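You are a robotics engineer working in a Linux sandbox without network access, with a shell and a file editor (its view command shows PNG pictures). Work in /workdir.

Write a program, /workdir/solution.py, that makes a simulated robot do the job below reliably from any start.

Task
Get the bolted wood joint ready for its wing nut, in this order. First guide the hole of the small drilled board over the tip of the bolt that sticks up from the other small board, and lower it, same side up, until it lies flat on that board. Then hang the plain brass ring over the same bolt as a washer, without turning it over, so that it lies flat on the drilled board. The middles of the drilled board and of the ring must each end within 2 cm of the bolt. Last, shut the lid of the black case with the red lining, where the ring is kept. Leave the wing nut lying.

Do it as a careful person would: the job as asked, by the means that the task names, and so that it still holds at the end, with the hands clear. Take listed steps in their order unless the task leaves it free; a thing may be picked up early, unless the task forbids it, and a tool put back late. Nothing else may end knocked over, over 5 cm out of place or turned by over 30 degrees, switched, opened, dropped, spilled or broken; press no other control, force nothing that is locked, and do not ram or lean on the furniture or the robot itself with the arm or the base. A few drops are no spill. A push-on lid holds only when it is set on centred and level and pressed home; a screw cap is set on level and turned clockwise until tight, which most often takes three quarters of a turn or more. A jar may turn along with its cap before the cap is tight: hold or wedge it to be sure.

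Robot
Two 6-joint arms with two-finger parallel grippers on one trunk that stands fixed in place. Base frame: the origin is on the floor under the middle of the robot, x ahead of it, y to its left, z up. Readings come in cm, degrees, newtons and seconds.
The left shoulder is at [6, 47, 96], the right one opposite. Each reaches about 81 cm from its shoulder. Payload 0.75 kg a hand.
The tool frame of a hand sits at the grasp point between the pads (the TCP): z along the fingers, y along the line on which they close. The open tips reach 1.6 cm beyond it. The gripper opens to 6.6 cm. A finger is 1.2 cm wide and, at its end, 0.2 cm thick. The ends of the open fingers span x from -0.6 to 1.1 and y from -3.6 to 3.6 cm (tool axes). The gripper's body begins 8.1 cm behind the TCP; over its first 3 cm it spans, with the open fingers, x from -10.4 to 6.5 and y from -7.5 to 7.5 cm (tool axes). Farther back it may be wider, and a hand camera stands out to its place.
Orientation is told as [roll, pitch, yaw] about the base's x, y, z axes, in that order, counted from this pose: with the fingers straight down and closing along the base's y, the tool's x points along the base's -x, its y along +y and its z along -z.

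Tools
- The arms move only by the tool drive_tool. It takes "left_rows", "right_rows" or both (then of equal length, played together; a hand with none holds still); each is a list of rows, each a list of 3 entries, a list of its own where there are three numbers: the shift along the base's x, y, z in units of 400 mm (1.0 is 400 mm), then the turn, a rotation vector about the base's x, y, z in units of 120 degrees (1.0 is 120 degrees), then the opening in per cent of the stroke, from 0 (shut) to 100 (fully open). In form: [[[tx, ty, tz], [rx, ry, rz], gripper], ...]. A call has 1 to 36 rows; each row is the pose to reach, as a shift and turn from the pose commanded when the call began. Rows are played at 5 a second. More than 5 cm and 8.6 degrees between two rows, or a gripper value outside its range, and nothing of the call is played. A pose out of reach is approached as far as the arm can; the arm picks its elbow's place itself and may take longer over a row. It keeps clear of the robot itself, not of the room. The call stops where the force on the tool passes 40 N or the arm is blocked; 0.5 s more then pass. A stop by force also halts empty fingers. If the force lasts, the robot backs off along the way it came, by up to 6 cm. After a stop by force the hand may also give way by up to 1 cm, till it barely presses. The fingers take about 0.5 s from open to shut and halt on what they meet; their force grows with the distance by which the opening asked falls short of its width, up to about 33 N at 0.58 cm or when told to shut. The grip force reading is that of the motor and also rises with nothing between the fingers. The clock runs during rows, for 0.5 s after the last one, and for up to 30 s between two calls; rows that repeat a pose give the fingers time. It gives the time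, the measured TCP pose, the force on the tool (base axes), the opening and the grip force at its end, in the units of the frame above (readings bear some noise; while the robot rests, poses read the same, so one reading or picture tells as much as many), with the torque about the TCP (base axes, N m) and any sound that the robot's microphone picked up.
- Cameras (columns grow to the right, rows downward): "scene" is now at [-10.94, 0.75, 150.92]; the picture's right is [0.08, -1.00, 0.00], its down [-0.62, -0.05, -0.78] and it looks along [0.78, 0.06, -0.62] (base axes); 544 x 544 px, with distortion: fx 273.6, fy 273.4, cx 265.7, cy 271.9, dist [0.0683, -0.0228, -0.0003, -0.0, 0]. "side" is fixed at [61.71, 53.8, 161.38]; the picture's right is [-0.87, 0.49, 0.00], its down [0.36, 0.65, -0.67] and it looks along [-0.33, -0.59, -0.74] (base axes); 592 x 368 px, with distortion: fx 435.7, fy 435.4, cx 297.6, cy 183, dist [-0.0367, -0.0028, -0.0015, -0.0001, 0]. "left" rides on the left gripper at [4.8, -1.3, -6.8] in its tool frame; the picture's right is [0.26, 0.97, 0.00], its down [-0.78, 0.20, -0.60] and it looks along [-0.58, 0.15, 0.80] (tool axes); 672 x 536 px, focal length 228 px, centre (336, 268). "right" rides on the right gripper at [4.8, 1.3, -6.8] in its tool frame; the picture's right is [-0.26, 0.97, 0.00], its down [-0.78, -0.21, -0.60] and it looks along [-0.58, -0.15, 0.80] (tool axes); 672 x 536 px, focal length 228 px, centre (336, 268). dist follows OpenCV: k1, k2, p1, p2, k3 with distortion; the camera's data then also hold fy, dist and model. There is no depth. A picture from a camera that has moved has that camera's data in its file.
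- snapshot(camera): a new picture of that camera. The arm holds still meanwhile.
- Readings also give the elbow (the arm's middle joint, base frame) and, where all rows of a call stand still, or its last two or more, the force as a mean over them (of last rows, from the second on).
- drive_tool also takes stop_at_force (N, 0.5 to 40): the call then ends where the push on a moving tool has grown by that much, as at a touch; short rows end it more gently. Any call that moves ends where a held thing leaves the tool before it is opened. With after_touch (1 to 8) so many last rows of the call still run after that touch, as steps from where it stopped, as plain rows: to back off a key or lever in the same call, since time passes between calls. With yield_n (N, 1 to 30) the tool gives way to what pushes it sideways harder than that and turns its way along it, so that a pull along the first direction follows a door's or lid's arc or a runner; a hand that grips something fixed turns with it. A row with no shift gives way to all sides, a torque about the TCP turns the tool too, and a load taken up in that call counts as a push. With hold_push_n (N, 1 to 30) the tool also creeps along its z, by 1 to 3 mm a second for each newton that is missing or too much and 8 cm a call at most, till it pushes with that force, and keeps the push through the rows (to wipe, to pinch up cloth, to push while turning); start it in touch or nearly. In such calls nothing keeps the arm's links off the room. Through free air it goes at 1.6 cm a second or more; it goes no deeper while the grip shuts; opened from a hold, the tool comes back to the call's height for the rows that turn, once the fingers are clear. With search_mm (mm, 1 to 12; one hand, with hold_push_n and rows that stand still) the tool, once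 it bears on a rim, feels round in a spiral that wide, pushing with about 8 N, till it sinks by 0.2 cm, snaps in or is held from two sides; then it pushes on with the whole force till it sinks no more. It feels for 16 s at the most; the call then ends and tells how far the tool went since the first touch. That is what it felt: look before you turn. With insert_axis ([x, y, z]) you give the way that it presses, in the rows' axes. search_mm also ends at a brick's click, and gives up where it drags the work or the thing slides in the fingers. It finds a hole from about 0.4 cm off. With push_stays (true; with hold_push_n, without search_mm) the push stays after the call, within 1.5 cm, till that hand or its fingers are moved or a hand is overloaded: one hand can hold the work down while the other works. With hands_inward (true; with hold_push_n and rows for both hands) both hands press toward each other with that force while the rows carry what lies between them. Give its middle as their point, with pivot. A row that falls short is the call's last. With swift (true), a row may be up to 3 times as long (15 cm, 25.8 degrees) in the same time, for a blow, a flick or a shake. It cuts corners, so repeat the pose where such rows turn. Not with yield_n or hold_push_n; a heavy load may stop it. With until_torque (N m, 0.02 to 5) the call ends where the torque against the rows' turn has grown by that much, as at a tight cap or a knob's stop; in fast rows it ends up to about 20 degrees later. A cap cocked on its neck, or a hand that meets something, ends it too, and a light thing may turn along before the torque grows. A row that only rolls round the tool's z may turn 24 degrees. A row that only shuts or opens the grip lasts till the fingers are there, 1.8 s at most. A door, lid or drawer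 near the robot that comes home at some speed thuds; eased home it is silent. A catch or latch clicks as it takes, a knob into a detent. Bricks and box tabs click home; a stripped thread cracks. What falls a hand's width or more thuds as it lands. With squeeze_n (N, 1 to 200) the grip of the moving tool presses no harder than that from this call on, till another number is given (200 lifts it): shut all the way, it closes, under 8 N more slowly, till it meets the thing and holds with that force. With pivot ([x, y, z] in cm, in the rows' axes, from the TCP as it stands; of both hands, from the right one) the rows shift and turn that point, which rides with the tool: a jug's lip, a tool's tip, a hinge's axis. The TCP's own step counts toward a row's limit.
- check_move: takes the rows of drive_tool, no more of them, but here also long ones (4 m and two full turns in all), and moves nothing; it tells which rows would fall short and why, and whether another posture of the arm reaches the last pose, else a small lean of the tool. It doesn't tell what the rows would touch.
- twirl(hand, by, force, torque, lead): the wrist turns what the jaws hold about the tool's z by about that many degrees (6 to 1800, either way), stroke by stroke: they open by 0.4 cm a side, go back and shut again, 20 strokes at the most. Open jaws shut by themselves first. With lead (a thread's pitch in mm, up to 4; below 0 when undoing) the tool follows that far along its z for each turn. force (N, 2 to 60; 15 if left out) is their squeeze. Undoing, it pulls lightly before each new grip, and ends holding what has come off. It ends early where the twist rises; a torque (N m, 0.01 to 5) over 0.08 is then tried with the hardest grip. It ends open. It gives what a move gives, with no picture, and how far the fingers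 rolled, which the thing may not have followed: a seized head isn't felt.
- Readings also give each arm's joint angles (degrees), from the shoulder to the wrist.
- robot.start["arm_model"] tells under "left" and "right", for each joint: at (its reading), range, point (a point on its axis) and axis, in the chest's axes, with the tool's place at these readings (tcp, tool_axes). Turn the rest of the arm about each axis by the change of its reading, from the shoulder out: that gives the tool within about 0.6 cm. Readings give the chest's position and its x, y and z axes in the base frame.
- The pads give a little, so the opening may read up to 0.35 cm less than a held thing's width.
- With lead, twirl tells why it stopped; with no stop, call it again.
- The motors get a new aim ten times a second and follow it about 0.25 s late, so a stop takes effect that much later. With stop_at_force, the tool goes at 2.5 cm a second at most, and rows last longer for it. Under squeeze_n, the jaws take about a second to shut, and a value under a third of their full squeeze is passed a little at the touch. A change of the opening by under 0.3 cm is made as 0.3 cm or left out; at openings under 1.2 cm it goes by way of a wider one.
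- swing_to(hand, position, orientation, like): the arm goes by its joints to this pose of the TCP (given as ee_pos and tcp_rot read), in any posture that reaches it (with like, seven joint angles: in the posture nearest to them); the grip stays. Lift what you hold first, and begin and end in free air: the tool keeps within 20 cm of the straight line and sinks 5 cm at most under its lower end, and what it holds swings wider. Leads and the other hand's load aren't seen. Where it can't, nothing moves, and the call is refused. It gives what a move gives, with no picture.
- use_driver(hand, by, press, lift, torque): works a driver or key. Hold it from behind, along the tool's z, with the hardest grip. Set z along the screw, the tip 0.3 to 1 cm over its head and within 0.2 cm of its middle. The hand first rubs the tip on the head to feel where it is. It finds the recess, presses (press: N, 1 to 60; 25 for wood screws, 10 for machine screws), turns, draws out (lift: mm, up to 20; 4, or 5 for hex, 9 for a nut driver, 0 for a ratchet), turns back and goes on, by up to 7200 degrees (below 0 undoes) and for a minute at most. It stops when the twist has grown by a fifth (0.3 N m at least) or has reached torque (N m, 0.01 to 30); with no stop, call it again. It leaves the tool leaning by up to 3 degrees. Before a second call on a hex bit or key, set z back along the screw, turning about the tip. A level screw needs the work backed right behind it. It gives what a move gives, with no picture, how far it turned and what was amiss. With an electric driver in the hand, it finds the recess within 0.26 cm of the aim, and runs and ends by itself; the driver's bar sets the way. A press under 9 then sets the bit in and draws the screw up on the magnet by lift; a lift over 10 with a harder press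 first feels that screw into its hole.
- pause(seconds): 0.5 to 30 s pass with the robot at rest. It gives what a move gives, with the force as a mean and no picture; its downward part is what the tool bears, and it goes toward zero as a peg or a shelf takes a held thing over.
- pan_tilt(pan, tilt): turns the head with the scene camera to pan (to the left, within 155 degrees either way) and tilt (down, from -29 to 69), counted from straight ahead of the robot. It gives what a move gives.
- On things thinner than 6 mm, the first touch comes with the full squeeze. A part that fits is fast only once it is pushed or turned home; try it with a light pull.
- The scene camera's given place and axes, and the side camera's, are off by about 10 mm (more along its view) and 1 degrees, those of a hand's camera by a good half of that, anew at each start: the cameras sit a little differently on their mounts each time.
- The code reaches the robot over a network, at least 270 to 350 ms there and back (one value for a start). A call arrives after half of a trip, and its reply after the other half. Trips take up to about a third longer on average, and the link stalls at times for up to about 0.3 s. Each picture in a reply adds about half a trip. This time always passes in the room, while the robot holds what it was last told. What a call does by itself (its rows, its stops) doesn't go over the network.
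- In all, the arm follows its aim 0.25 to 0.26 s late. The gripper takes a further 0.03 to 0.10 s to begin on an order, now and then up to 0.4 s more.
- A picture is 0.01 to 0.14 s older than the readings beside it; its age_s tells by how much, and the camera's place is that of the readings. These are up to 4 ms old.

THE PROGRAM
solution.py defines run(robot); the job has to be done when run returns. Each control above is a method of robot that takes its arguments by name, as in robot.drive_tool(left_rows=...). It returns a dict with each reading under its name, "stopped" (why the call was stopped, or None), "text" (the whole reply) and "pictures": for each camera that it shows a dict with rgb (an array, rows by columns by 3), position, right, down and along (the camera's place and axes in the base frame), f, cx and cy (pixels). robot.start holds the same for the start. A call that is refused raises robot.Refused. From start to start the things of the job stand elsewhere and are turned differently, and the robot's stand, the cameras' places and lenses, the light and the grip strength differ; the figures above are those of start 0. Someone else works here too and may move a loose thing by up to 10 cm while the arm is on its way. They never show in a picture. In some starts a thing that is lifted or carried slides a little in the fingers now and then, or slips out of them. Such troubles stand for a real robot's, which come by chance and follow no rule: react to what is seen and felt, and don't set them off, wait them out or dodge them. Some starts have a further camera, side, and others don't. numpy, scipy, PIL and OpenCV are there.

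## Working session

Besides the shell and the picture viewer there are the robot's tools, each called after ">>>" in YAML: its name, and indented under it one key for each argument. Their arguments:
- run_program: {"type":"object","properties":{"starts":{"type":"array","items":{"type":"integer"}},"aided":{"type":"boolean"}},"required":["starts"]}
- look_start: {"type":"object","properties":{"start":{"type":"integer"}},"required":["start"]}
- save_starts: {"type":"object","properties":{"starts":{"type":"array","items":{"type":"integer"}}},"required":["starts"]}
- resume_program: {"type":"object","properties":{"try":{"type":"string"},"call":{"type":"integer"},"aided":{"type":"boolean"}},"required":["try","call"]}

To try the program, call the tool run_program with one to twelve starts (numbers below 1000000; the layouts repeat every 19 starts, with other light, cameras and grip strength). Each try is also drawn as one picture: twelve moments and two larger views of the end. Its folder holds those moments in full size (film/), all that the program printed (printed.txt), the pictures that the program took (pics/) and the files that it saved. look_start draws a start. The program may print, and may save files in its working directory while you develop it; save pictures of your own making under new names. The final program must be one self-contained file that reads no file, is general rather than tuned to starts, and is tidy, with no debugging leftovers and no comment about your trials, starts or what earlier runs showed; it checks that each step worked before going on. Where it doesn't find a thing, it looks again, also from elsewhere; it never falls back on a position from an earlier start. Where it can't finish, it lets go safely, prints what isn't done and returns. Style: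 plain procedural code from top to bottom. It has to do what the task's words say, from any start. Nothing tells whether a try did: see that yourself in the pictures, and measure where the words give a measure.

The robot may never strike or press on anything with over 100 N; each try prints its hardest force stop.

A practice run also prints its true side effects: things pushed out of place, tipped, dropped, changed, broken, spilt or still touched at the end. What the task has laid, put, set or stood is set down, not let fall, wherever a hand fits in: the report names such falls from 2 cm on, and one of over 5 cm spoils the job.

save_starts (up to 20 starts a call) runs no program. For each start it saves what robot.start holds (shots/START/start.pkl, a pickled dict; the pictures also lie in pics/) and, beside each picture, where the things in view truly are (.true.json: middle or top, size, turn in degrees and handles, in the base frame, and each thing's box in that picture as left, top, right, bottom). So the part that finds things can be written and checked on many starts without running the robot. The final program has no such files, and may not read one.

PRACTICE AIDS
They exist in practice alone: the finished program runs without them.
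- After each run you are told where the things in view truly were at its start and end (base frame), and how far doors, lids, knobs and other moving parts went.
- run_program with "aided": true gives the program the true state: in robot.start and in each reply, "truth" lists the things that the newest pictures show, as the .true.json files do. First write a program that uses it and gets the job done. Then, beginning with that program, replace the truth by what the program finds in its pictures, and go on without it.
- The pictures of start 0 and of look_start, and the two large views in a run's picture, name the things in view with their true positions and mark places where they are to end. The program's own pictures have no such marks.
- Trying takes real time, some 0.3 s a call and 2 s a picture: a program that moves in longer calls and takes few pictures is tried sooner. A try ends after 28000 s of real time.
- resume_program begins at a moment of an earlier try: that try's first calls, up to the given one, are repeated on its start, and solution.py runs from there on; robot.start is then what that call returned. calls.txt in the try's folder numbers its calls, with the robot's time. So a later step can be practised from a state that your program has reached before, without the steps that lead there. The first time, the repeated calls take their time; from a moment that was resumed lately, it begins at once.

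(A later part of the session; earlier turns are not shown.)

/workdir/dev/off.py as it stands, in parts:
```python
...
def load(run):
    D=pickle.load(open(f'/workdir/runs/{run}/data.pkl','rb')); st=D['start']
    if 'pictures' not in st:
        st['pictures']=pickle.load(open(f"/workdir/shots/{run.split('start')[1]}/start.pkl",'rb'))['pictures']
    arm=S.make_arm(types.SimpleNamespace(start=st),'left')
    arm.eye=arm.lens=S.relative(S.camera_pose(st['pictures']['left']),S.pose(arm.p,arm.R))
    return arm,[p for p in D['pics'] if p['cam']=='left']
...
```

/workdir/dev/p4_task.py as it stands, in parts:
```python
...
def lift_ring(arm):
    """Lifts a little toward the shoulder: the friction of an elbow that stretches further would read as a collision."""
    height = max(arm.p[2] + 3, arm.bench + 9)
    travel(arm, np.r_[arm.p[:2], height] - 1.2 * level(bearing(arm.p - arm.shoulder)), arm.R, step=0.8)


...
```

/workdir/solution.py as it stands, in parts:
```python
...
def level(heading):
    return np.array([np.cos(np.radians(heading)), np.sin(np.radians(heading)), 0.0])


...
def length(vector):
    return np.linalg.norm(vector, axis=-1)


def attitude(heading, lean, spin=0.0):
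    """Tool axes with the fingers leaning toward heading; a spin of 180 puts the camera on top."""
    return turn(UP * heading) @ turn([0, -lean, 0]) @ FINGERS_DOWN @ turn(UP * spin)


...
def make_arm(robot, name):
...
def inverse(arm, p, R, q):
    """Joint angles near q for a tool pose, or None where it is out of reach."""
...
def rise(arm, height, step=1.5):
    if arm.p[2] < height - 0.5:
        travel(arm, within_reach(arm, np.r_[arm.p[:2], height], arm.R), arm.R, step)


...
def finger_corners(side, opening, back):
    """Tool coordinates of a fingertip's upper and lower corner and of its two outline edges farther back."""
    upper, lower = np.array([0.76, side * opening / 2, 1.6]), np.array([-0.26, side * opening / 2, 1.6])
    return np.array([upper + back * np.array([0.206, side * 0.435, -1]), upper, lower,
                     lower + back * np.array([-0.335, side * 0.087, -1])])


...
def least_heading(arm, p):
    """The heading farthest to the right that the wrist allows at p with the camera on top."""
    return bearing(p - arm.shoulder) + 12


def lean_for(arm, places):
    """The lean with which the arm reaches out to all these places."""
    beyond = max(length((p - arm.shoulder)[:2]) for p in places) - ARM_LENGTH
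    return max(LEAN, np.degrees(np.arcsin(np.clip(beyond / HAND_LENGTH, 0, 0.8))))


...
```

```bash
cd /workdir && cp dev/final_033.txt solution.py && cat build.sh final.sh && ls dev | head -80 && ls shots | head -50 && ls runs/035_start105 && cat runs/035_start105/printed.txt && cat runs/033_start97/printed.txt
```

```text
#!/bin/bash
# development build
cd /workdir; cat dev/p[0-9]_*.py dev/dbg.py ${1:+dev/$1.py} > solution.py; python3 -m pyflakes solution.py 2>/dev/null | head; python3 -c "import ast;ast.parse(open('/workdir/solution.py').read())"
#!/bin/bash
cd /workdir; cat dev/p[0-9]_*.py | grep -v '# DEV$' > solution.py; python3 -m pyflakes solution.py; python3 -c "import ast;ast.parse(open('/workdir/solution.py').read())"; wc -l solution.py
an1.py
an2.py
an3.py
ba.py
dbg.py
ed.py
exp1.py
exp10.py
exp11.py
exp12.py
exp13.py
exp2.py
exp3.py
exp4.py
exp5.py
exp6.py
exp7.py
exp8.py
exp9.py
final_028.txt
final_032.txt
final_033.txt
fing.py
lg.sh
lib0.py
off.py
old_p4_012.txt
old_p4_014.txt
old_p4_015.txt
old_p4_018.txt
p1_motion.py
p2_vision.py
p3_things.py
p4_task.py
show.py
t1.py
t10.py
t11.py
t12.py
t13.py
t14.py
t2.py
t20.pkl
t20.py
t21.py
t22.py
t23.py
t24.py
t25.py
t26.py
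t27.py
t28.py
t29.py
t3.py
t30.py
t31.py
t32.py
t33.pkl
t33.py
t34.py
t35.pkl
t35.py
t36.py
t37.py
t4.py
t5.py
t6.py
t7.py
t8.py
t9.py
tr.sh
vis0.py
0
1
10
11
12
13
14
15
16
17
18
2
3
4
5
6
7
8
9
calls.txt
film
film.png
pics
printed.txt
solution.py
hang_ring: the left hand was stopped: stopped in row 3 (left hand): the force on the tool passed its limit at 40 N (the readings are from after the stop); the commanded pose is now the measured one
check_ring: the ring is not round the bolt
hang_ring: something is in the hand's way
check_ring: the ring is not round the bolt
hang_ring: the left hand was stopped: stopped in row 2 (left hand): the force on the tool passed its limit at 40 N (the readings are from after the stop); the commanded pose is now the measured one
check_ring: the ring is not round the bolt
```

```bash
cd /workdir && ls shots/0 shots/0/pics 2>/dev/null; python3 - <<'E'
import json,glob
f=sorted(glob.glob('shots/2/**/*.true.json',recursive=True))
print(f)
print(open(f[0]).read()[:2500])
E
```

```text
shots/0:
pics
start.pkl

shots/0/pics:
000_left.json
000_left.png
000_left.true.json
000_right.json
000_right.png
000_right.true.json
000_scene.json
000_scene.png
000_scene.true.json
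000_side.json
000_side.png
000_side.true.json
['shots/2/pics/000_left.true.json', 'shots/2/pics/000_right.true.json', 'shots/2/pics/000_scene.true.json', 'shots/2/pics/000_side.true.json']
{"time_s": 0.0, "things": [{"name": "drilled board", "centre": [42.2, 16.3, 80.9], "size": [5.0, 14.0, 1.9], "yaw": -90.0, "tilt": 0, "foot_top_z": [80.0, 81.9], "box": [327, 202, 380, 276]}, {"name": "board with bolt", "centre": [39.2, 4.8, 83.1], "size": [16.0, 5.0, 6.2], "yaw": 30.0, "tilt": 0, "foot_top_z": [80.0, 86.2], "box": [258, 152, 318, 252]}, {"name": "brass ring", "centre": [37.9, -15.3, 85.4], "size": [5.5, 5.6, 1.1], "yaw": -90.0, "tilt": 0, "foot_top_z": [84.9, 86.0], "box": [113, 143, 159, 185]}, {"name": "red-lined case lid", "centre": [52.7, -20.4, 92.2], "handles": [[53.9, -20.4, 100.1]], "moves": "turns", "axis": [0.05, 1.0, 0.0], "pivot": [49.7, -20.2, 85.0], "now": 104.0, "shut_open": [0.0, 104.0], "box": [0, 209, 112, 334]}, {"name": "cleaner spray trigger", "centre": [41.7, -35.1, 102.6], "moves": "turns", "axis": [-0.74, 0.67, 0.0], "pivot": [41.3, -35.6, 104.8], "now": -0.0, "shut_open": [0.0, 22.0]}, {"name": "weed control spray trigger", "centre": [50.9, -34.5, 102.6], "moves": "turns", "axis": [-0.74, 0.67, 0.0], "pivot": [50.5, -35.0, 104.8], "now": -0.0, "shut_open": [0.0, 22.0]}, {"name": "cleaner spray bottle", "centre": [39.3, -37.8, 93.5], "size": [11.2, 6.3, 27.0], "yaw": -132.0, "tilt": 0, "foot_top_z": [80.0, 107.0], "box": [0, 117, 14, 155]}, {"name": "weed control spray bottle", "centre": [48.5, -37.2, 93.5], "size": [11.2, 6.3, 27.0], "yaw": -132.0, "tilt": 0, "foot_top_z": [80.0, 107.0], "box": [0, 154, 48, 230]}, {"name": "buffing pad", "centre": [37.9, -15.3, 82.9], "size": [5.6, 5.6, 5.0], "yaw": -90.0, "tilt": 0, "foot_top_z": [80.4, 85.4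], "box": [121, 139, 177, 183]}, {"name": "coiled black cable", "centre": [43.8, -23.4, 81.6], "corners": [[47.5, -22.5, 82.2], [43.2, -19.1, 81.4], [40.1, -24.9, 82.4], [43.7, -28.0, 80.7]], "top_z": 82.8, "box": [52, 149, 140, 208]}, {"name": "red-lined case", "centre": [42.0, -19.8, 82.5], "size": [20.4, 15.4, 5.0], "yaw": -93.0, "tilt": 0, "foot_top_z": [80.0, 85.0], "box": [0, 83, 203, 223]}, {"name": "glue bottle cap", "centre": [30.8, -53.3, 91.1], "size": [2.2, 2.2, 1.6], "yaw": -150.0, "tilt": 0, "foot_top_z": [90.3, 91.9]}, {"name": "smoked plastic case lid", "centre": [69.9, -17.1, 104.3], "handles": [[60.7, -17.1, 102.9]], "moves": "turns", "axis": [0.01, 1.0, 0.0], "pivot": [79.0, -17.2, 102.5], "now": -0.0, "shut_open": [0.0, 100.0], "box": [0, 371, 174, 450]}, {"name": "smoked plastic case", "centre": [70.0, -17.1, 101.0], "size": [24.5, 18.0, 3.0], "yaw": -90.0
```

```bash
cd /workdir && python3 - <<'E'
import json,glob,pickle,numpy as np,importlib.util
spec=importlib.util.spec_from_file_location('s','solution.py'); S=importlib.util.module_from_spec(spec); spec.loader.exec_module(S)
from types import SimpleNamespace
for n in range(19):
    th={}
    for f in glob.glob(f'shots/{n}/pics/*.true.json'):
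        for t in json.load(open(f))['things']: th[t['name']]=t
    st=pickle.load(open(f'shots/{n}/start.pkl','rb'))
    arm=S.make_arm(SimpleNamespace(start=st),'left')
    ring=np.array(th['brass ring']['centre']); 
    bolt=np.array(th['board with bolt']['centre']); case=np.array(th['red-lined case']['centre'])
    out=[]
    for L in (58.3,57.5,56.8):
        S.ARM_LENGTH=L
        lean=S.lean_for(arm,[ring,bolt])
        h=S.least_heading(arm,ring)
        R=S.attitude(h,lean,180)
        p=ring-0.18*S.level(h)-0.5*S.UP-R@S.finger_corners(0,0,0)[2]
        w=p-20*R[:,2]-arm.shoulder
        q=S.inverse(arm,p,R,arm.q+np.array([0,0,0,0,0,0]))
        out.append((round(lean,1),round(np.linalg.norm(w),1),round(w[2],1)))
    print(n,ring,np.round(arm.shoulder,1),round(np.linalg.norm((ring-arm.shoulder)[:2]),1),out)
E
grep -n "" runs/035_start105/calls.txt | sed -n '60,110p' | cut -c1-150
```

```text
0 [ 37.9 -10.3  85.4] [ 6. 47. 96.] 65.6 [(30.0, np.float64(55.6), np.float64(7.7)), (30.0, np.float64(55.6), np.float64(7.7)), (30.0, np.float64(55.6), np.float64(7.7))]
1 [ 42.9 -15.3  85.4] [ 6. 47. 96.] 72.4 [(np.float64(44.8), np.float64(57.8), np.float64(4.4)), (np.float64(48.1), np.float64(56.9), np.float64(3.5)), (np.float64(51.2), np.float64(56.1), np.float64(2.6))]
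2 [ 37.9 -15.3  85.4] [ 6. 47. 96.] 70.0 [(np.float64(35.8), np.float64(58.1), np.float64(6.6)), (np.float64(38.7), np.float64(57.2), np.float64(5.9)), (np.float64(41.3), np.float64(56.4), np.float64(5.3))]
3 [ 37.9 -15.3  85.4] [ 6. 47. 96.] 70.0 [(np.float64(35.8), np.float64(58.1), np.float64(6.6)), (np.float64(38.7), np.float64(57.2), np.float64(5.9)), (np.float64(41.3), np.float64(56.4), np.float64(5.3))]
4 [ 37.9 -15.3  85.4] [ 6. 47. 96.] 70.0 [(np.float64(35.8), np.float64(58.1), np.float64(6.6)), (np.float64(38.7), np.float64(57.2), np.float64(5.9)), (np.float64(41.3), np.float64(56.4), np.float64(5.3))]
5 [ 32.9 -15.3  85.4] [ 6. 47. 96.] 67.8 [(30.0, np.float64(57.9), np.float64(7.7)), (np.float64(31.1), np.float64(57.5), np.float64(7.5)), (np.float64(33.5), np.float64(56.7), np.float64(7.1))]
6 [ 37.9 -15.3  85.4] [ 6. 47. 96.] 70.0 [(np.float64(35.8), np.float64(58.1), np.float64(6.6)), (np.float64(38.7), np.float64(57.2), np.float64(5.9)), (np.float64(41.3), np.float64(56.4), np.float64(5.3))]
7 [ 37.9 -10.3  85.4] [ 6. 47. 96.] 65.6 [(30.0, np.float64(55.6), np.float64(7.7)), (30.0, np.float64(55.6), np.float64(7.7)), (30.0, np.float64(55.6), np.float64(7.7))]
8 [ 42.9 -10.3  85.4] [ 6. 47. 96.] 68.2 [(30.0, np.float64(58.2), np.float64(7.7)), (np.float64(32.2), np.float64(57.5), np.float64(7.3)), (np.float64(34.6), np.float64(56.7), np.float64(6.8))]
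9 [ 42.9 -15.3  85.4] [ 6. 47. 96.] 72.4 [(np.float64(44.9), np.float64(57.8), np.float64(4.4)), (np.float64(48.2), np.float64(56.9), np.float64(3.5)), (np.float64(51.3), np.float64(56.1), np.float64(2.6))]
10 [ 42.9 -15.3  85.4] [ 6. 47. 96.] 72.4 [(np.float64(44.8), np.float64(57.8), np.float64(4.4)), (np.float64(48.2), np.float64(56.9), np.float64(3.5)), (np.float64(51.3), np.float64(56.1), np.float64(2.6))]
11 [ 37.9 -10.3  85.4] [ 6. 47. 96.] 65.6 [(30.0, np.float64(55.7), np.float64(7.7)), (30.0, np.float64(55.7), np.float64(7.7)), (30.0, np.float64(55.7), np.float64(7.7))]
12 [ 37.9 -10.3  85.4] [ 6. 47. 96.] 65.6 [(30.0, np.float64(55.6), np.float64(7.7)), (30.0, np.float64(55.6), np.float64(7.7)), (30.0, np.float64(55.6), np.float64(7.7))]
13 [ 37.9 -10.3  85.4] [ 6. 47. 96.] 65.6 [(30.0, np.float64(55.7), np.float64(7.7)), (30.0, np.float64(55.7), np.float64(7.7)), (30.0, np.float64(55.7), np.float64(7.7))]
14 [ 37.9 -10.3  85.4] [ 6. 47. 96.] 65.6 [(30.0, np.float64(55.7), np.float64(7.7)), (30.0, np.float64(55.7), np.float64(7.7)), (30.0, np.float64(55.7), np.float64(7.7))]
15 [ 37.9 -10.3  85.4] [ 6. 47. 96.] 65.6 [(30.0, np.float64(55.7), np.float64(7.7)), (30.0, np.float64(55.7), np.float64(7.7)), (30.0, np.float64(55.7), np.float64(7.7))]
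16 [ 37.9 -10.3  85.4] [ 6. 47. 96.] 65.6 [(30.0, np.float64(55.6), np.float64(7.7)), (30.0, np.float64(55.6), np.float64(7.7)), (30.0, np.float64(55.6), np.float64(7.7))]
17 [ 42.9 -10.3  85.4] [ 6. 47. 96.] 68.2 [(30.0, np.float64(58.2), np.float64(7.7)), (np.float64(32.2), np.float64(57.5), np.float64(7.3)), (np.float64(34.6), np.float64(56.7), np.float64(6.8))]
18 [ 42.9 -15.3  85.4] [ 6. 47. 96.] 72.4 [(np.float64(44.8), np.float64(57.8), np.float64(4.4)), (np.float64(48.1), np.float64(56.9), np.float64(3.5)), (np.float64(51.2), np.float64(56.1), np.float64(2.6))]
60:60 90.1 s snapshot
61:61 91.5 s drive_tool
62:62 91.8 s snapshot
63:63 93.8 s drive_tool
64:64 95.8 s drive_tool
65:65 97.6 s drive_tool
66:66 98.9 s drive_tool
67:67 100.9 s drive_tool
68:68 103.2 s drive_tool
69:69 105.2 s drive_tool
70:70 106.7 s drive_tool
71:71 108.5 s drive_tool
72:72 111.6 s drive_tool
73:73 112.8 s drive_tool
74:74 113.2 s snapshot
75:75 115.4 s drive_tool
76:76 115.7 s snapshot
77:77 118.4 s drive_tool
78:78 119.6 s drive_tool
79:79 120.0 s snapshot
80:80 122.2 s drive_tool
81:81 122.5 s snapshot
82:82 126.0 s drive_tool
83:83 127.2 s drive_tool
84:84 127.5 s snapshot
85:85 129.9 s drive_tool
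86:86 130.2 s snapshot
87:87 132.2 s drive_tool
88:88 132.6 s snapshot
89:89 134.5 s drive_tool
90:90 134.8 s snapshot
91:91 136.2 s drive_tool
92:92 136.5 s snapshot
93:93 138.6 s drive_tool
94:94 140.5 s drive_tool
95:95 143.5 s drive_tool
96:96 144.8 s drive_tool
97:97 145.1 s snapshot
98:98 146.5 s drive_tool
99:99 149.5 s drive_tool
100:100 152.2 s drive_tool
101:101 154.2 s drive_tool
102:102 156.3 s drive_tool
103:103 158.2 s drive_tool
104:104 158.5 s snapshot
105:105 160.7 s drive_tool
106:106 162.6 s drive_tool
107:107 163.9 s drive_tool
108:108 164.3 s snapshot
109:109 169.9 s drive_tool
110:110 171.1 s drive_tool
```

```bash
cd /workdir && ./final.sh && diff solution.py dev/final_033.txt; cp dev/final_033.txt solution.py; cat dev/dbg.py; cat dev/exp13.py; grep -n "DEV" dev/p*.py
```

```text
1165 solution.py
1003,1008d1002
< def lift_ring(arm):
<     """Lifts a little toward the shoulder: the friction of an elbow that stretches further would read as a collision."""
<     height = max(arm.p[2] + 3, arm.bench + 9)
<     travel(arm, np.r_[arm.p[:2], height] - 1.2 * level(bearing(arm.p - arm.shoulder)), arm.R, step=0.8)
< 
< 
1036c1030
<     lift_ring(arm)
---
>     rise(arm, max(arm.p[2] + 3, arm.bench + 9), step=0.8)


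import pickle, time, sys
PICS = []
MOVES = []
LOG = None
np.set_printoptions(precision=2, suppress=True, linewidth=220, legacy='1.25')
def log(*a):
    print(*[round(x, 2) if isinstance(x, float) else x for x in a], file=LOG, flush=True)
LEFT = []
def dev_start(robot, left):
    global LOG
    LEFT.append(left)
    LOG = open('log.txt', 'w')
def snapshot(arm):
    r = arm.robot.snapshot(camera=arm.name)
    f = sys._getframe(1)
    while f.f_code.co_name in ('look', 'look_past_board', 'look_past_ring'): f = f.f_back
    p = dict(r['pictures'][arm.name]); p['cam'] = arm.name; p['tag'] = f.f_code.co_name
    p['read'] = {k: v for k, v in r.items() if k != 'pictures'}
    p['last'] = {k: v for k, v in arm.reply.items() if k != 'pictures'}
    p['state'] = {k: getattr(arm, k) for k in ('skew', 'bench', 'lens', 'eye', 'held') if hasattr(arm, k)}
    q = dict(p); q['rgb'] = cv2.imencode('.png', np.asarray(p['rgb']), [cv2.IMWRITE_PNG_COMPRESSION, 1])[1]
    PICS.append(q)
    log(f"  [pic {len(PICS) - 1} {p['tag']}] t={arm.reply['t']}")
    return p
def truth(name):
    for p in PICS[::-1]:
        for t in p['read'].get('truth', []):
            if t['name'] == name:
                return t
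def dev_offset():
    a, b = truth('drilled board'), truth('board with bolt')
    return a and b and ('true', np.array(b['centre']) - a['centre'] + [0, 0, 4.05], a['tilt'])
def dump(robot):
    start = dict(robot.start); start['pictures'] = {k: {a: b for a, b in v.items() if a != 'rgb'} for k, v in start.get('pictures', {}).items()}
    pickle.dump(dict(pics=PICS, start=start, moves=MOVES), open('data.pkl', 'wb'))
    del PICS[:], MOVES[:]
_run = run
def run(robot):
    try:
        _run(robot)
    finally:
        dump(robot)


def _run(robot):
    left, right = make_arm(robot, "left"), make_arm(robot, "right")
    dev_start(robot, left)
    scene = SimpleNamespace(left=left, right=right, drilled=None, home=None, bolted=None, joint=None, case=None, swing=0, lowered=False)
    set_up(left, scene)
    arm = left
    drive = robot.drive_tool
    for k in range(6):
        try:
            case, view = sight_case(arm)
            ring = find_ring(view, [case.at[2] + RING_THICKNESS / 2])
            take_ring(arm, ring, scene.bolted, 0)
            f0 = np.array(arm.reply["left_wrist_force"])
            try:
                if k % 2:
                    lift_ring(arm)
                else:
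                    rise(arm, max(arm.p[2] + 3, arm.bench + 9), step=0.8)
            except Trouble as t:
                print("  stop", str(t)[:60])
            f = np.array(arm.reply["left_wrist_force"])
            print("drawn in" if k % 2 else "straight", "before", round(float(length(f0)), 1), "after", round(float(length(f)), 1), f, "elbow", round(float(arm.q[2]), 1))
        except Trouble as t:
            print("trouble", t)
        let_go(arm)
dev/p1_motion.py:143:    MOVES.append((arm.name, path[0], path[-1], arm.slack, slack, arm.q, len(commands), rest, done, sys._getframe(2).f_code.co_name, arm.reply["t"]))  # DEV
dev/p2_vision.py:49:    view.picture = picture  # DEV
dev/p2_vision.py:166:    thing.dbg = pixels, agrees, found  # DEV
dev/p3_things.py:91:            log("    tilted", tilted.at, slant(tilted), tilted.match)  # DEV
dev/p3_things.py:95:        log("    board", long, bolt, board.at, round(board.at[2] - height, 2), board.match, board.shown, float(contrast))  # DEV
dev/p3_things.py:115:    log("  face", float(likeness))  # DEV
dev/p3_things.py:143:    log("    tip", x, face ** 2, wood ** 2, tip ** 2, area)  # DEV
dev/p3_things.py:170:    log("    ring", [(r.at, round(float(r.match[0]), 2), round(float(r.shown[0]), 2)) for r in rings])  # DEV
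dev/p3_things.py:207:        log("    case", case.at, np.array(case.match), np.array(case.shown))  # DEV
dev/p4_task.py:26:    log("skew", turn_between(np.eye(3), left.skew), left.bench, left.lens.at)  # DEV
dev/p4_task.py:70:        log("  close", heights[stage], thing.at, np.degrees(thing.axes[:2, 2]), off)  # DEV
dev/p4_task.py:88:        log("  squeeze", squeeze + more, arm.opening, arm.reply["left_grip_force"])  # DEV
dev/p4_task.py:91:    log("  grip", arm.opening)  # DEV
dev/p4_task.py:119:        log("  lower", above, dev_offset())  # DEV
dev/p4_task.py:121:            look(arm)  # DEV
dev/p4_task.py:153:        look(LEFT[-1])  # DEV
dev/p4_task.py:154:        log("TROUBLE", action.__name__, trouble, arm.reply["t"], arm.p, arm.opening, arm.heard, truth("drilled board"), truth("brass ring"))  # DEV
dev/p4_task.py:191:    log("    held", relative(board, view.hand).at, np.degrees(board.axes[:2, 2]), np.array(board.match))  # DEV
dev/p4_task.py:240:    look(arm); log("  hung", arm.p, truth("drilled board"))  # DEV
dev/p4_task.py:283:    log("  hover", gap, mouth - tip, aside, dev_offset())  # DEV
dev/p4_task.py:330:        log("bolt", scene.bolted.at, scene.bolted.mark, heading)  # DEV
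dev/p4_task.py:393:    log("  ring true", truth("brass ring") and ring.at - truth("brass ring")["centre"], arm.bench - 80)  # DEV
dev/p4_task.py:407:    log("  held ring", relative(ring, view.hand).at - arm.held.at, np.degrees(ring.axes[:2, 2]), ring.match)  # DEV
dev/p4_task.py:418:    log("  joint below", found.at - joint.at, found.match, found.shown)  # DEV
dev/p4_task.py:445:        log("  ring laid", ring and ring.at - place.at)  # DEV
dev/p4_task.py:490:        log("  rim", found and (found.at - case.at, slant(found), found.at - truth("red-lined case")["centre"]), turn_between(np.eye(3), arm.skew))  # DEV
dev/p4_task.py:503:        log("  straddle", shift, arm.p - start)  # DEV
dev/p4_task.py:529:        log("  press", arm.p, arm.reply["right_wrist_force"], arm.heard)  # DEV
dev/p4_task.py:536:    log("  open", stands_open(view, scene.case))  # DEV
dev/p4_task.py:557:    dev_start(robot, left)  # DEV
python3.13: No module named pyflakes
```

```bash
cd /workdir && python3 - <<'E'
s=open('dev/p4_task.py').read()
a=s.index('def lift_ring(arm):'); b=s.index('def ',a+5)
s=s[:a]+s[b:]
s=s.replace("    lift_ring(arm)\n","    rise(arm, max(arm.p[2] + 3, arm.bench + 9), step=0.8)\n")
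open('dev/p4_task.py','w').write(s)
E
./final.sh 2>/dev/null; cmp solution.py dev/final_033.txt && echo identical
cp dev/final_033.txt solution.py
cat >> solution.py <<'E'


ARM_LENGTH = 57.0
import sys
_take = take_readings
FORCES = []
def take_readings(arm, reply):
    _take(arm, reply)
    if arm.name == "left":
        f, names = sys._getframe(1), []
        while f is not None:
            names.append(f.f_code.co_name); f = f.f_back
        FORCES.append((round(float(length(np.array(reply["left_wrist_force"]))), 1), round(float(arm.q[2])), [n for n in names if n not in ("play", "go", "travel", "works", "achieve", "run", "<module>")][:2]))
_run = run
def run(robot):
    _run(robot)
    print(sorted(FORCES)[::-1][:4])
E
```

```text
1159 solution.py
identical
```

>>> run_program:
  starts: [97,105,96,104,94,103]

```text
start 97: the program ran to its end; ended at 167 s after 98 calls; force stops 0; side effects: none; picture: runs/038_start97/film.png
truly, at the start (base frame, cm): drilled board middle [42.2, 16.3, 80.9], turned -90.0 degrees; board with bolt middle [39.2, 4.8, 83.1], turned 30.0 degrees; brass ring middle [37.9, -15.3, 85.4], turned -90.0 degrees; red-lined case lid middle [52.7, -20.4, 92.2], turned to 104.0 degrees (shut 0.0, open 104.0); cleaner spray trigger middle [41.7, -35.1, 102.6], turned to -0.0 degrees (shut 0.0, open 22.0); weed control spray trigger middle [50.9, -34.5, 102.6], turned to -0.0 degrees (shut 0.0, open 22.0); cleaner spray bottle middle [39.3, -37.8, 93.5], turned -132.0 degrees; buffing pad middle [37.9, -15.3, 82.9], turned -90.0 degrees; red-lined case middle [42.0, -19.8, 82.5], turned -93.0 degrees; weed control spray bottle middle [48.5, -37.2, 93.5], turned -132.0 degrees; coiled black cable middle [43.8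, -23.4, 81.6]; glue bottle cap middle [30.8, -53.3, 91.1], turned -150.0 degrees; wing nut middle [57.0, 8.0, 81.0], turned -90.0 degrees; small screwdriver middle [52.7, 26.2, 82.0], turned -2.0 degrees; smoked plastic case lid middle [69.9, -17.1, 104.3], turned to -0.0 degrees (shut 0.0, open 100.0); 30 mm bolt middle [59.6, -2.0, 80.9], turned -75.0 degrees
truly, at the end (base frame, cm): drilled board middle [39.5, 4.9, 82.8], turned -115.0 degrees; board with bolt middle [39.4, 4.9, 83.1], turned 30.0 degrees; brass ring middle [39.6, 4.8, 84.2], turned -74.0 degrees; red-lined case lid middle [42.1, -19.8, 86.2], turned to -0.0 degrees (shut 0.0, open 104.0); buffing pad middle [38.1, -15.3, 82.9], turned -89.0 degrees; cleaner spray trigger middle [41.7, -35.1, 102.6], turned to -0.0 degrees (shut 0.0, open 22.0); red-lined case middle [42.1, -19.8, 82.5], turned -92.0 degrees; coiled black cable middle [43.9, -23.4, 81.6]; cleaner spray bottle middle [39.3, -37.8, 93.5], turned -132.0 degrees; weed control spray bottle middle [48.5, -37.2, 93.5], turned -132.0 degrees; small screwdriver middle [52.7, 26.2, 82.0], turned -2.0 degrees; 50 mm bolt middle [59.9, -21.6, 80.9], turned -75.0 degrees; wing nut middle [57.0, 8.0, 81.0], turned -90.0 degrees; 40 mm bolt middle [59.7, -11.8, 80.9], turned -75.0 degrees; pliers handle middle [48.7, 28.6, 80.4], turned to 0.0 degrees (shut 0.0, open 30.0); pliers middle [48.5, 30.5, 80.4], turned -12.0 degrees
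truly, parts that move: red-lined case lid turns from 0 (shut) to 104 (open) degrees: 104 at the start, -0 to 104 on the way, -0 at the end; cleaner spray trigger turns from 0 (shut) to 22 (open) degrees: -0 at the start, -0 to -0 on the way, -0 at the end; weed control spray trigger turns from 0 (shut) to 22 (open) degrees: -0 at the start, -0 to -0 on the way, -0 at the end; smoked plastic case lid turns from 0 (shut) to 100 (open) degrees: -0 at the start, -0 to -0 on the way, -0 at the end; pliers handle turns from 0 (shut) to 30 (open) degrees: 0 at the start, 0 to 0 on the way, 0 at the end; clear storage box lid turns from 0 (shut) to 100 (open) degrees: -0 at the start, -0 to -0 on the way, -0 at the end; parts organiser lid turns from 0 (shut) to 92 (open) degrees: -0 at the start, -0 to -0 on the way, -0 at the end
[(32.7, 48, ['close_in', 'take_ring']), (32.6, 46, ['close_in', 'take_ring']), (32.2, 48, ['rise', 'hang_ring']), (24.9, 64, ['sight_case', 'hang_ring'])]

start 105: the program ran to its end; ended at 200 s after 119 calls; force stops 0; side effects: none; picture: runs/038_start105/film.png
truly, at the start (base frame, cm): drilled board middle [44.2, 18.6, 80.9], turned -90.0 degrees; board with bolt middle [47.0, 3.2, 83.1], turned -7.0 degrees; brass ring middle [42.9, -15.3, 85.4], turned -90.0 degrees; red-lined case lid middle [57.7, -20.4, 92.2], turned to 104.0 degrees (shut 0.0, open 104.0); cleaner spray trigger middle [46.7, -35.1, 102.6], turned to -0.0 degrees (shut 0.0, open 22.0); weed control spray trigger middle [55.9, -34.5, 102.6], turned to -0.0 degrees (shut 0.0, open 22.0); buffing pad middle [42.9, -15.3, 82.9], turned -90.0 degrees; cleaner spray bottle middle [44.3, -37.8, 93.5], turned -132.0 degrees; red-lined case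 middle [47.0, -19.8, 82.5], turned -93.0 degrees; coiled black cable middle [48.8, -23.4, 81.6]; weed control spray bottle middle [53.5, -37.2, 93.5], turned -132.0 degrees; glue bottle cap middle [35.8, -53.3, 91.1], turned -150.0 degrees; small screwdriver middle [57.7, 26.2, 82.0], turned -2.0 degrees
truly, at the end (base frame, cm): drilled board middle [47.1, 3.3, 82.8], turned -111.0 degrees; board with bolt middle [47.1, 3.3, 83.1], turned -7.0 degrees; brass ring middle [47.5, 3.2, 84.2], turned -77.0 degrees; red-lined case lid middle [46.9, -19.9, 86.2], turned to -0.0 degrees (shut 0.0, open 104.0); buffing pad middle [42.9, -15.4, 82.9], turned -89.0 degrees; cleaner spray trigger middle [46.7, -35.1, 102.6], turned to -0.0 degrees (shut 0.0, open 22.0); red-lined case middle [47.0, -19.9, 82.5], turned -92.0 degrees; coiled black cable middle [48.8, -23.5, 81.6]; weed control spray trigger middle [55.9, -34.5, 102.6], turned to -0.0 degrees (shut 0.0, open 22.0); cleaner spray bottle middle [44.3, -37.8, 93.5], turned -132.0 degrees; weed control spray bottle middle [53.5, -37.2, 93.5], turned -132.0 degrees; small screwdriver middle [57.7, 26.2, 82.0], turned -2.0 degrees; wing nut middle [62.0, 8.0, 81.0], turned -90.0 degrees; pliers handle middle [53.7, 28.6, 80.4], turned to 0.0 degrees (shut 0.0, open 30.0); pliers middle [53.5, 30.5, 80.4], turned -12.0 degrees; bent chrome tube middle [62.7, 25.3, 81.1], turned -106.0 degrees
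truly, parts that move: red-lined case lid turns from 0 (shut) to 104 (open) degrees: 104 at the start, -0 to 104 on the way, -0 at the end; cleaner spray trigger turns from 0 (shut) to 22 (open) degrees: -0 at the start, -0 to -0 on the way, -0 at the end; weed control spray trigger turns from 0 (shut) to 22 (open) degrees: -0 at the start, -0 to -0 on the way, -0 at the end; pliers handle turns from 0 (shut) to 30 (open) degrees: 0 at the start, 0 to 0 on the way, 0 at the end; parts organiser lid turns from 0 (shut) to 92 (open) degrees: -0 at the start, -0 to -0 on the way, -0 at the end; smoked plastic case lid turns from 0 (shut) to 100 (open) degrees: -0 at the start, -0 to -0 on the way, -0 at the end; clear storage box lid turns from 0 (shut) to 100 (open) degrees: -0 at the start, -0 to -0 on the way, -0 at the end
[(30.7, 53, ['close_in', 'take_ring']), (27.8, 53, ['close_in', 'take_ring']), (27.3, 62, ['sight_case', 'hang_ring']), (24.6, 73, ['carry', 'hover'])]

start 96: the program ran to its end; ended at 179 s after 101 calls; force stops 0; side effects: none; picture: runs/038_start96/film.png
truly, at the start (base frame, cm): drilled board middle [44.2, 20.6, 80.9], turned -90.0 degrees; board with bolt middle [49.9, 4.2, 83.1], turned -50.0 degrees; brass ring middle [42.9, -15.3, 85.4], turned -90.0 degrees; red-lined case lid middle [57.7, -20.4, 92.2], turned to 104.0 degrees (shut 0.0, open 104.0); cleaner spray trigger middle [46.7, -35.1, 102.6], turned to -0.0 degrees (shut 0.0, open 22.0); weed control spray trigger middle [55.9, -34.5, 102.6], turned to -0.0 degrees (shut 0.0, open 22.0); cleaner spray bottle middle [44.3, -37.8, 93.5], turned -132.0 degrees; buffing pad middle [42.9, -15.3, 82.9], turned -90.0 degrees; weed control spray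 bottle middle [53.5, -37.2, 93.5], turned -132.0 degrees; red-lined case middle [47.0, -19.8, 82.5], turned -93.0 degrees; coiled black cable middle [48.8, -23.4, 81.6]; glue bottle cap middle [35.8, -53.3, 91.1], turned -150.0 degrees; glue bottle middle [35.8, -53.3, 86.2], turned -150.0 degrees; putty tin middle [46.3, -58.5, 90.8], turned -150.0 degrees; steel rod middle [50.3, -61.2, 97.2], turned 2.0 degrees; wax tin middle [45.3, -58.5, 85.0], turned -150.0 degrees
truly, at the end (base frame, cm): drilled board middle [50.1, 4.4, 82.8], turned -108.0 degrees; board with bolt middle [50.0, 4.3, 83.1], turned -50.0 degrees; brass ring middle [49.3, 4.5, 84.2], turned -70.0 degrees; red-lined case lid middle [46.9, -19.9, 86.2], turned to -0.0 degrees (shut 0.0, open 104.0); buffing pad middle [42.8, -15.4, 82.9], turned -90.0 degrees; cleaner spray trigger middle [46.7, -35.1, 102.6], turned to -0.0 degrees (shut 0.0, open 22.0); red-lined case middle [46.9, -19.9, 82.5], turned -92.0 degrees; coiled black cable middle [48.8, -23.5, 81.6]; cleaner spray bottle middle [44.3, -37.8, 93.5], turned -132.0 degrees; weed control spray trigger middle [55.9, -34.5, 102.6], turned to -0.0 degrees (shut 0.0, open 22.0); weed control spray bottle middle [53.5, -37.2, 93.5], turned -132.0 degrees; small screwdriver middle [57.7, 26.2, 82.0], turned -2.0 degrees; wing nut middle [62.0, 8.0, 81.0], turned -90.0 degrees; pliers handle middle [53.7, 28.6, 80.4], turned to 0.0 degrees (shut 0.0, open 30.0); 40 mm bolt middle [64.7, -11.8, 80.9], turned -75.0 degrees; pliers middle [53.5, 30.5, 80.4], turned -12.0 degrees
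truly, parts that move: red-lined case lid turns from 0 (shut) to 104 (open) degrees: 104 at the start, -0 to 104 on the way, -0 at the end; cleaner spray trigger turns from 0 (shut) to 22 (open) degrees: -0 at the start, -0 to -0 on the way, -0 at the end; weed control spray trigger turns from 0 (shut) to 22 (open) degrees: -0 at the start, -0 to -0 on the way, -0 at the end; pliers handle turns from 0 (shut) to 30 (open) degrees: 0 at the start, 0 to 0 on the way, 0 at the end; oilstone box lid turns from 0 (shut) to 108 (open) degrees: 108 at the start, 108 to 108 on the way, 108 at the end; parts organiser lid turns from 0 (shut) to 92 (open) degrees: -0 at the start, -0 to -0 on the way, -0 at the end; smoked plastic case lid turns from 0 (shut) to 100 (open) degrees: -0 at the start, -0 to -0 on the way, -0 at the end; clear storage box lid turns from 0 (shut) to 100 (open) degrees: -0 at the start, -0 to -0 on the way, -0 at the end
[(31.4, 54, ['rise', 'hang_ring']), (26.2, 70, ['carry', 'hover']), (26.1, 54, ['sight_case', 'hang_ring']), (24.6, 56, ['sight_case', 'hang_ring'])]

start 104: the program ran to its end; ended at 198 s after 115 calls; force stops 0; side effects: none; picture: runs/038_start104/film.png
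truly, at the start (base frame, cm): drilled board middle [55.5, 15.3, 80.9], turned -90.0 degrees; board with bolt middle [46.2, 0.6, 83.1], turned 58.0 degrees; brass ring middle [42.9, -15.3, 85.4], turned -90.0 degrees; red-lined case lid middle [57.7, -20.4, 92.2], turned to 104.0 degrees (shut 0.0, open 104.0); cleaner spray trigger middle [46.7, -35.1, 102.6], turned to -0.0 degrees (shut 0.0, open 22.0); buffing pad middle [42.9, -15.3, 82.9], turned -90.0 degrees; weed control spray trigger middle [55.9, -34.5, 102.6], turned to -0.0 degrees (shut 0.0, open 22.0); cleaner spray bottle middle [44.3, -37.8, 93.5], turned -132.0 degrees; red-lined case middle [47.0, -19.8, 82.5], turned -93.0 degrees; coiled black cable middle [48.8, -23.4, 81.6]; weed control spray bottle middle [53.5, -37.2, 93.5], turned -132.0 degrees; glue bottle cap middle [35.8, -53.3, 91.1], turned -150.0 degrees; glue bottle middle [35.8, -53.3, 86.2], turned -150.0 degrees; wing nut middle [62.0, 8.0, 81.0], turned -90.0 degrees; small screwdriver middle [57.7, 26.2, 82.0], turned -2.0 degrees
truly, at the end (base frame, cm): drilled board middle [46.3, 0.7, 82.8], turned -112.0 degrees; board with bolt middle [46.2, 0.8, 83.1], turned 59.0 degrees; brass ring middle [46.1, 0.8, 84.2], turned -75.0 degrees; red-lined case lid middle [47.2, -19.7, 86.2], turned to -0.0 degrees (shut 0.0, open 104.0); buffing pad middle [43.2, -15.2, 82.9], turned -90.0 degrees; red-lined case middle [47.2, -19.8, 82.5], turned -93.0 degrees; cleaner spray trigger middle [46.7, -35.1, 102.6], turned to -0.0 degrees (shut 0.0, open 22.0); coiled black cable middle [49.0, -23.4, 81.6]; cleaner spray bottle middle [44.3, -37.8, 93.5], turned -132.0 degrees; weed control spray trigger middle [55.9, -34.5, 102.6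], turned to -0.0 degrees (shut 0.0, open 22.0); weed control spray bottle middle [53.5, -37.2, 93.5], turned -132.0 degrees; small screwdriver middle [57.7, 26.2, 82.0], turned -2.0 degrees; wing nut middle [62.0, 8.0, 81.0], turned -90.0 degrees; pliers handle middle [53.7, 28.6, 80.4], turned to 0.0 degrees (shut 0.0, open 30.0); pliers middle [53.5, 30.5, 80.4], turned -12.0 degrees; bent chrome tube middle [62.6, 25.3, 81.1], turned -106.0 degrees
truly, parts that move: red-lined case lid turns from 0 (shut) to 104 (open) degrees: 104 at the start, -0 to 104 on the way, -0 at the end; cleaner spray trigger turns from 0 (shut) to 22 (open) degrees: -0 at the start, -0 to -0 on the way, -0 at the end; weed control spray trigger turns from 0 (shut) to 22 (open) degrees: -0 at the start, -0 to -0 on the way, -0 at the end; pliers handle turns from 0 (shut) to 30 (open) degrees: 0 at the start, 0 to 0 on the way, 0 at the end; oilstone box lid turns from 0 (shut) to 108 (open) degrees: 108 at the start, 108 to 108 on the way, 108 at the end; parts organiser lid turns from 0 (shut) to 92 (open) degrees: -0 at the start, -0 to -0 on the way, -0 at the end; smoked plastic case lid turns from 0 (shut) to 100 (open) degrees: -0 at the start, -0 to -0 on the way, -0 at the end; clear storage box lid turns from 0 (shut) to 100 (open) degrees: -0 at the start, -0 to -0 on the way, -0 at the end
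[(30.7, 52, ['close_in', 'take_ring']), (28.3, 55, ['close_in', 'take_ring']), (26.1, 75, ['rise', 'mount_board']), (25.5, 65, ['sight_case', 'hang_ring'])]

start 94: the program ran to its end; ended at 206 s after 120 calls; force stops 0; side effects: none; picture: runs/038_start94/film.png
truly, at the start (base frame, cm): drilled board middle [46.2, 18.5, 80.9], turned -90.0 degrees; board with bolt middle [47.5, 3.0, 83.1], turned 84.0 degrees; brass ring middle [42.9, -15.3, 85.4], turned -90.0 degrees; red-lined case lid middle [57.7, -20.4, 92.2], turned to 104.0 degrees (shut 0.0, open 104.0); cleaner spray trigger middle [46.7, -35.1, 102.6], turned to -0.0 degrees (shut 0.0, open 22.0); weed control spray trigger middle [55.9, -34.5, 102.6], turned to -0.0 degrees (shut 0.0, open 22.0); cleaner spray bottle middle [44.3, -37.8, 93.5], turned -132.0 degrees; buffing pad middle [42.9, -15.3, 82.9], turned -90.0 degrees; weed control spray bottle middle [53.5, -37.2, 93.5], turned -132.0 degrees; red-lined case middle [47.0, -19.8, 82.5], turned -93.0 degrees; coiled black cable middle [48.8, -23.4, 81.6]; glue bottle cap middle [35.8, -53.3, 91.1], turned -150.0 degrees; glue bottle middle [35.8, -53.3, 86.2], turned -150.0 degrees; putty tin middle [46.3, -58.5, 90.8], turned -150.0 degrees; steel rod middle [50.3, -61.2, 97.2], turned 2.0 degrees; smoked plastic case lid middle [74.9, -17.1, 104.3], turned to -0.0 degrees (shut 0.0, open 100.0)
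truly, at the end (base frame, cm): drilled board middle [47.6, 3.4, 82.8], turned -110.0 degrees; board with bolt middle [47.5, 3.5, 83.1], turned 84.0 degrees; brass ring middle [47.3, 3.8, 84.2], turned -73.0 degrees; red-lined case lid middle [46.8, -19.9, 86.2], turned to -0.0 degrees (shut 0.0, open 104.0); buffing pad middle [42.9, -15.3, 82.9], turned -90.0 degrees; cleaner spray trigger middle [46.7, -35.1, 102.6], turned to -0.0 degrees (shut 0.0, open 22.0); red-lined case middle [46.9, -19.9, 82.5], turned -93.0 degrees; coiled black cable middle [48.7, -23.5, 81.6]; weed control spray trigger middle [55.9, -34.5, 102.6], turned to -0.0 degrees (shut 0.0, open 22.0); cleaner spray bottle middle [44.3, -37.8, 93.5], turned -132.0 degrees; weed control spray bottle middle [53.5, -37.2, 93.5], turned -132.0 degrees; small screwdriver middle [57.7, 26.2, 82.0], turned -2.0 degrees; wing nut middle [62.0, 8.0, 81.0], turned -90.0 degrees; pliers handle middle [53.7, 28.6, 80.4], turned to 0.0 degrees (shut 0.0, open 30.0); pliers middle [53.5, 30.5, 80.4], turned -12.0 degrees; bent chrome tube middle [62.6, 25.3, 81.1], turned -106.0 degrees
truly, parts that move: red-lined case lid turns from 0 (shut) to 104 (open) degrees: 104 at the start, -0 to 104 on the way, -0 at the end; cleaner spray trigger turns from 0 (shut) to 22 (open) degrees: -0 at the start, -0 to -0 on the way, -0 at the end; weed control spray trigger turns from 0 (shut) to 22 (open) degrees: -0 at the start, -0 to -0 on the way, -0 at the end; smoked plastic case lid turns from 0 (shut) to 100 (open) degrees: -0 at the start, -0 to -0 on the way, -0 at the end; pliers handle turns from 0 (shut) to 30 (open) degrees: 0 at the start, 0 to 0 on the way, 0 at the end; oilstone box lid turns from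 0 (shut) to 108 (open) degrees: 108 at the start, 108 to 108 on the way, 108 at the end; parts organiser lid turns from 0 (shut) to 92 (open) degrees: -0 at the start, -0 to -0 on the way, -0 at the end; clear storage box lid turns from 0 (shut) to 100 (open) degrees: -0 at the start, -0 to -0 on the way, -0 at the end
[(33.8, 53, ['rise', 'hang_ring']), (28.1, 54, ['close_in', 'take_ring']), (27.4, 53, ['close_in', 'take_ring']), (25.8, 72, ['carry', 'hover'])]

start 103: the program ran to its end; ended at 174 s after 99 calls; force stops 0; side effects: none; picture: runs/038_start103/film.png
truly, at the start (base frame, cm): drilled board middle [43.4, 14.2, 80.9], turned -90.0 degrees; board with bolt middle [47.1, 2.7, 83.1], turned 162.0 degrees; brass ring middle [42.9, -10.3, 85.4], turned -90.0 degrees; red-lined case lid middle [57.7, -15.4, 92.2], turned to 104.0 degrees (shut 0.0, open 104.0); cleaner spray trigger middle [46.7, -30.1, 102.6], turned to -0.0 degrees (shut 0.0, open 22.0); buffing pad middle [42.9, -10.3, 82.9], turned -90.0 degrees; cleaner spray bottle middle [44.3, -32.8, 93.5], turned -132.0 degrees; weed control spray trigger middle [55.9, -29.5, 102.6], turned to -0.0 degrees (shut 0.0, open 22.0); red-lined case middle [47.0, -14.8, 82.5], turned -93.0 degrees; coiled black cable middle [48.8, -18.4, 81.6]; weed control spray bottle middle [53.5, -32.2, 93.5], turned -132.0 degrees; glue bottle cap middle [35.8, -48.3, 91.1], turned -150.0 degrees; glue bottle middle [35.8, -48.3, 86.2], turned -150.0 degrees
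truly, at the end (base frame, cm): drilled board middle [47.1, 2.8, 82.8], turned -104.0 degrees; board with bolt middle [47.1, 2.7, 83.1], turned 162.0 degrees; brass ring middle [47.1, 2.8, 84.2], turned -76.0 degrees; red-lined case lid middle [47.0, -14.8, 86.2], turned to -0.0 degrees (shut 0.0, open 104.0); buffing pad middle [42.9, -10.3, 82.9], turned -90.0 degrees; cleaner spray trigger middle [46.7, -30.1, 102.6], turned to -0.0 degrees (shut 0.0, open 22.0); red-lined case middle [47.1, -14.8, 82.5], turned -93.0 degrees; coiled black cable middle [48.8, -18.4, 81.6]; cleaner spray bottle middle [44.3, -32.8, 93.5], turned -132.0 degrees; weed control spray trigger middle [55.9, -29.5, 102.6], turned to -0.0 degrees (shut 0.0, open 22.0); weed control spray bottle middle [53.5, -32.2, 93.5], turned -132.0 degrees; small screwdriver middle [57.7, 31.2, 82.0], turned -2.0 degrees; wing nut middle [62.0, 13.0, 81.0], turned -90.0 degrees; pliers handle middle [53.7, 33.6, 80.4], turned to 0.0 degrees (shut 0.0, open 30.0); pliers middle [53.5, 35.5, 80.4], turned -12.0 degrees; bent chrome tube middle [62.6, 30.3, 81.1], turned -106.0 degrees
truly, parts that move: red-lined case lid turns from 0 (shut) to 104 (open) degrees: 104 at the start, -0 to 104 on the way, -0 at the end; cleaner spray trigger turns from 0 (shut) to 22 (open) degrees: -0 at the start, -0 to -0 on the way, -0 at the end; weed control spray trigger turns from 0 (shut) to 22 (open) degrees: -0 at the start, -0 to -0 on the way, -0 at the end; pliers handle turns from 0 (shut) to 30 (open) degrees: 0 at the start, 0 to 0 on the way, 0 at the end; parts organiser lid turns from 0 (shut) to 92 (open) degrees: -0 at the start, -0 to -0 on the way, -0 at the end; smoked plastic case lid turns from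 0 (shut) to 100 (open) degrees: -0 at the start, -0 to -0 on the way, -0 at the end; clear storage box lid turns from 0 (shut) to 100 (open) degrees: -0 at the start, -0 to -0 on the way, -0 at the end
[(31.1, 46, ['close_in', 'take_ring']), (24.1, 78, ['carry', 'sight_joint']), (24.0, 67, ['set_up', '_run_code']), (22.2, 67, ['sight_case', 'hang_ring'])]
```

```bash
cd /workdir && diff solution.py dev/final_033.txt; ls runs | tail -8; ls runs/038_start94/film; grep -n "ARM_LENGTH" dev/p*.py
```

```text
1160,1176d1159
< 
< 
< ARM_LENGTH = 57.0
< import sys
< _take = take_readings
< FORCES = []
< def take_readings(arm, reply):
<     _take(arm, reply)
<     if arm.name == "left":
<         f, names = sys._getframe(1), []
<         while f is not None:
<             names.append(f.f_code.co_name); f = f.f_back
<         FORCES.append((round(float(length(np.array(reply["left_wrist_force"]))), 1), round(float(arm.q[2])), [n for n in names if n not in ("play", "go", "travel", "works", "achieve", "run", "<module>")][:2]))
< _run = run
< def run(robot):
<     _run(robot)
<     print(sorted(FORCES)[::-1][:4])
037_start81
037_start97
038_start103
038_start104
038_start105
038_start94
038_start96
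038_start97
00_0s.png
01_19s.png
02_33s.png
03_50s.png
04_69s.png
05_81s.png
06_99s.png
07_113s.png
08_135s.png
09_161s.png
10_181s.png
11_206s.png
dev/p1_motion.py:19:ARM_LENGTH, HAND_LENGTH, STROKE = 58.3, 20.0, 6.6   # shoulder to wrist with the elbow still bent, wrist to grasp point, opening
dev/p1_motion.py:173:    room = np.sqrt(max(ARM_LENGTH ** 2 - wrist[2] ** 2, 0))
dev/p4_task.py:54:    beyond = max(length((p - arm.shoulder)[:2]) for p in places) - ARM_LENGTH
```

View /workdir/runs/038_start94/film.png

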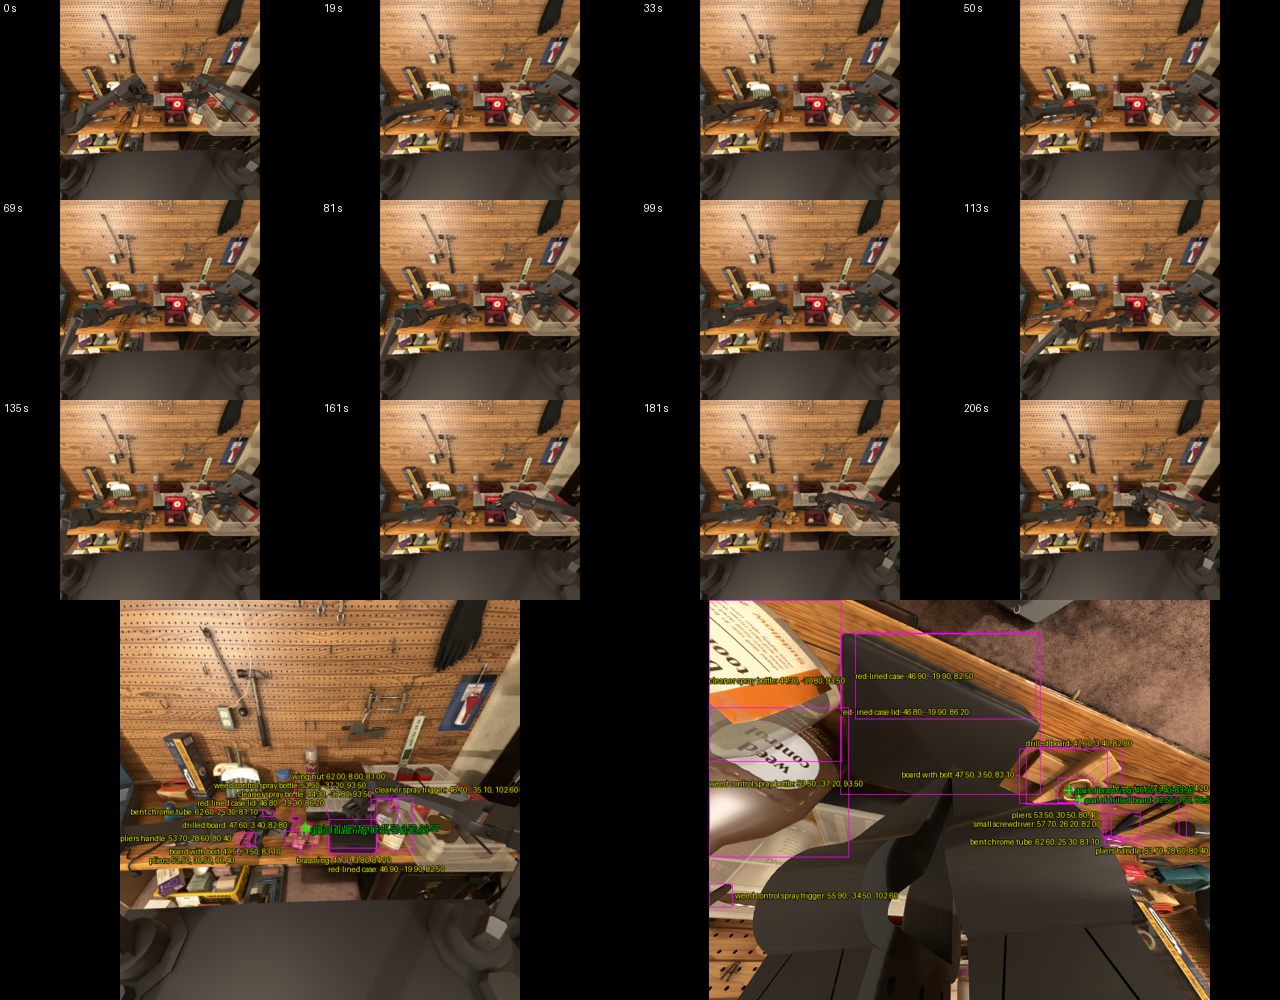

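```bash
cd /workdir && sed -i 's/^ARM_LENGTH, HAND_LENGTH, STROKE = 58.3,/ARM_LENGTH, HAND_LENGTH, STROKE = 57.0,/' dev/p1_motion.py && ./final.sh 2>/dev/null; diff solution.py dev/final_033.txt; cp solution.py dev/final_039.txt
```

```text
1159 solution.py
19c19
< ARM_LENGTH, HAND_LENGTH, STROKE = 57.0, 20.0, 6.6   # shoulder to wrist with the elbow still bent, wrist to grasp point, opening
---
> ARM_LENGTH, HAND_LENGTH, STROKE = 58.3, 20.0, 6.6   # shoulder to wrist with the elbow still bent, wrist to grasp point, opening
```

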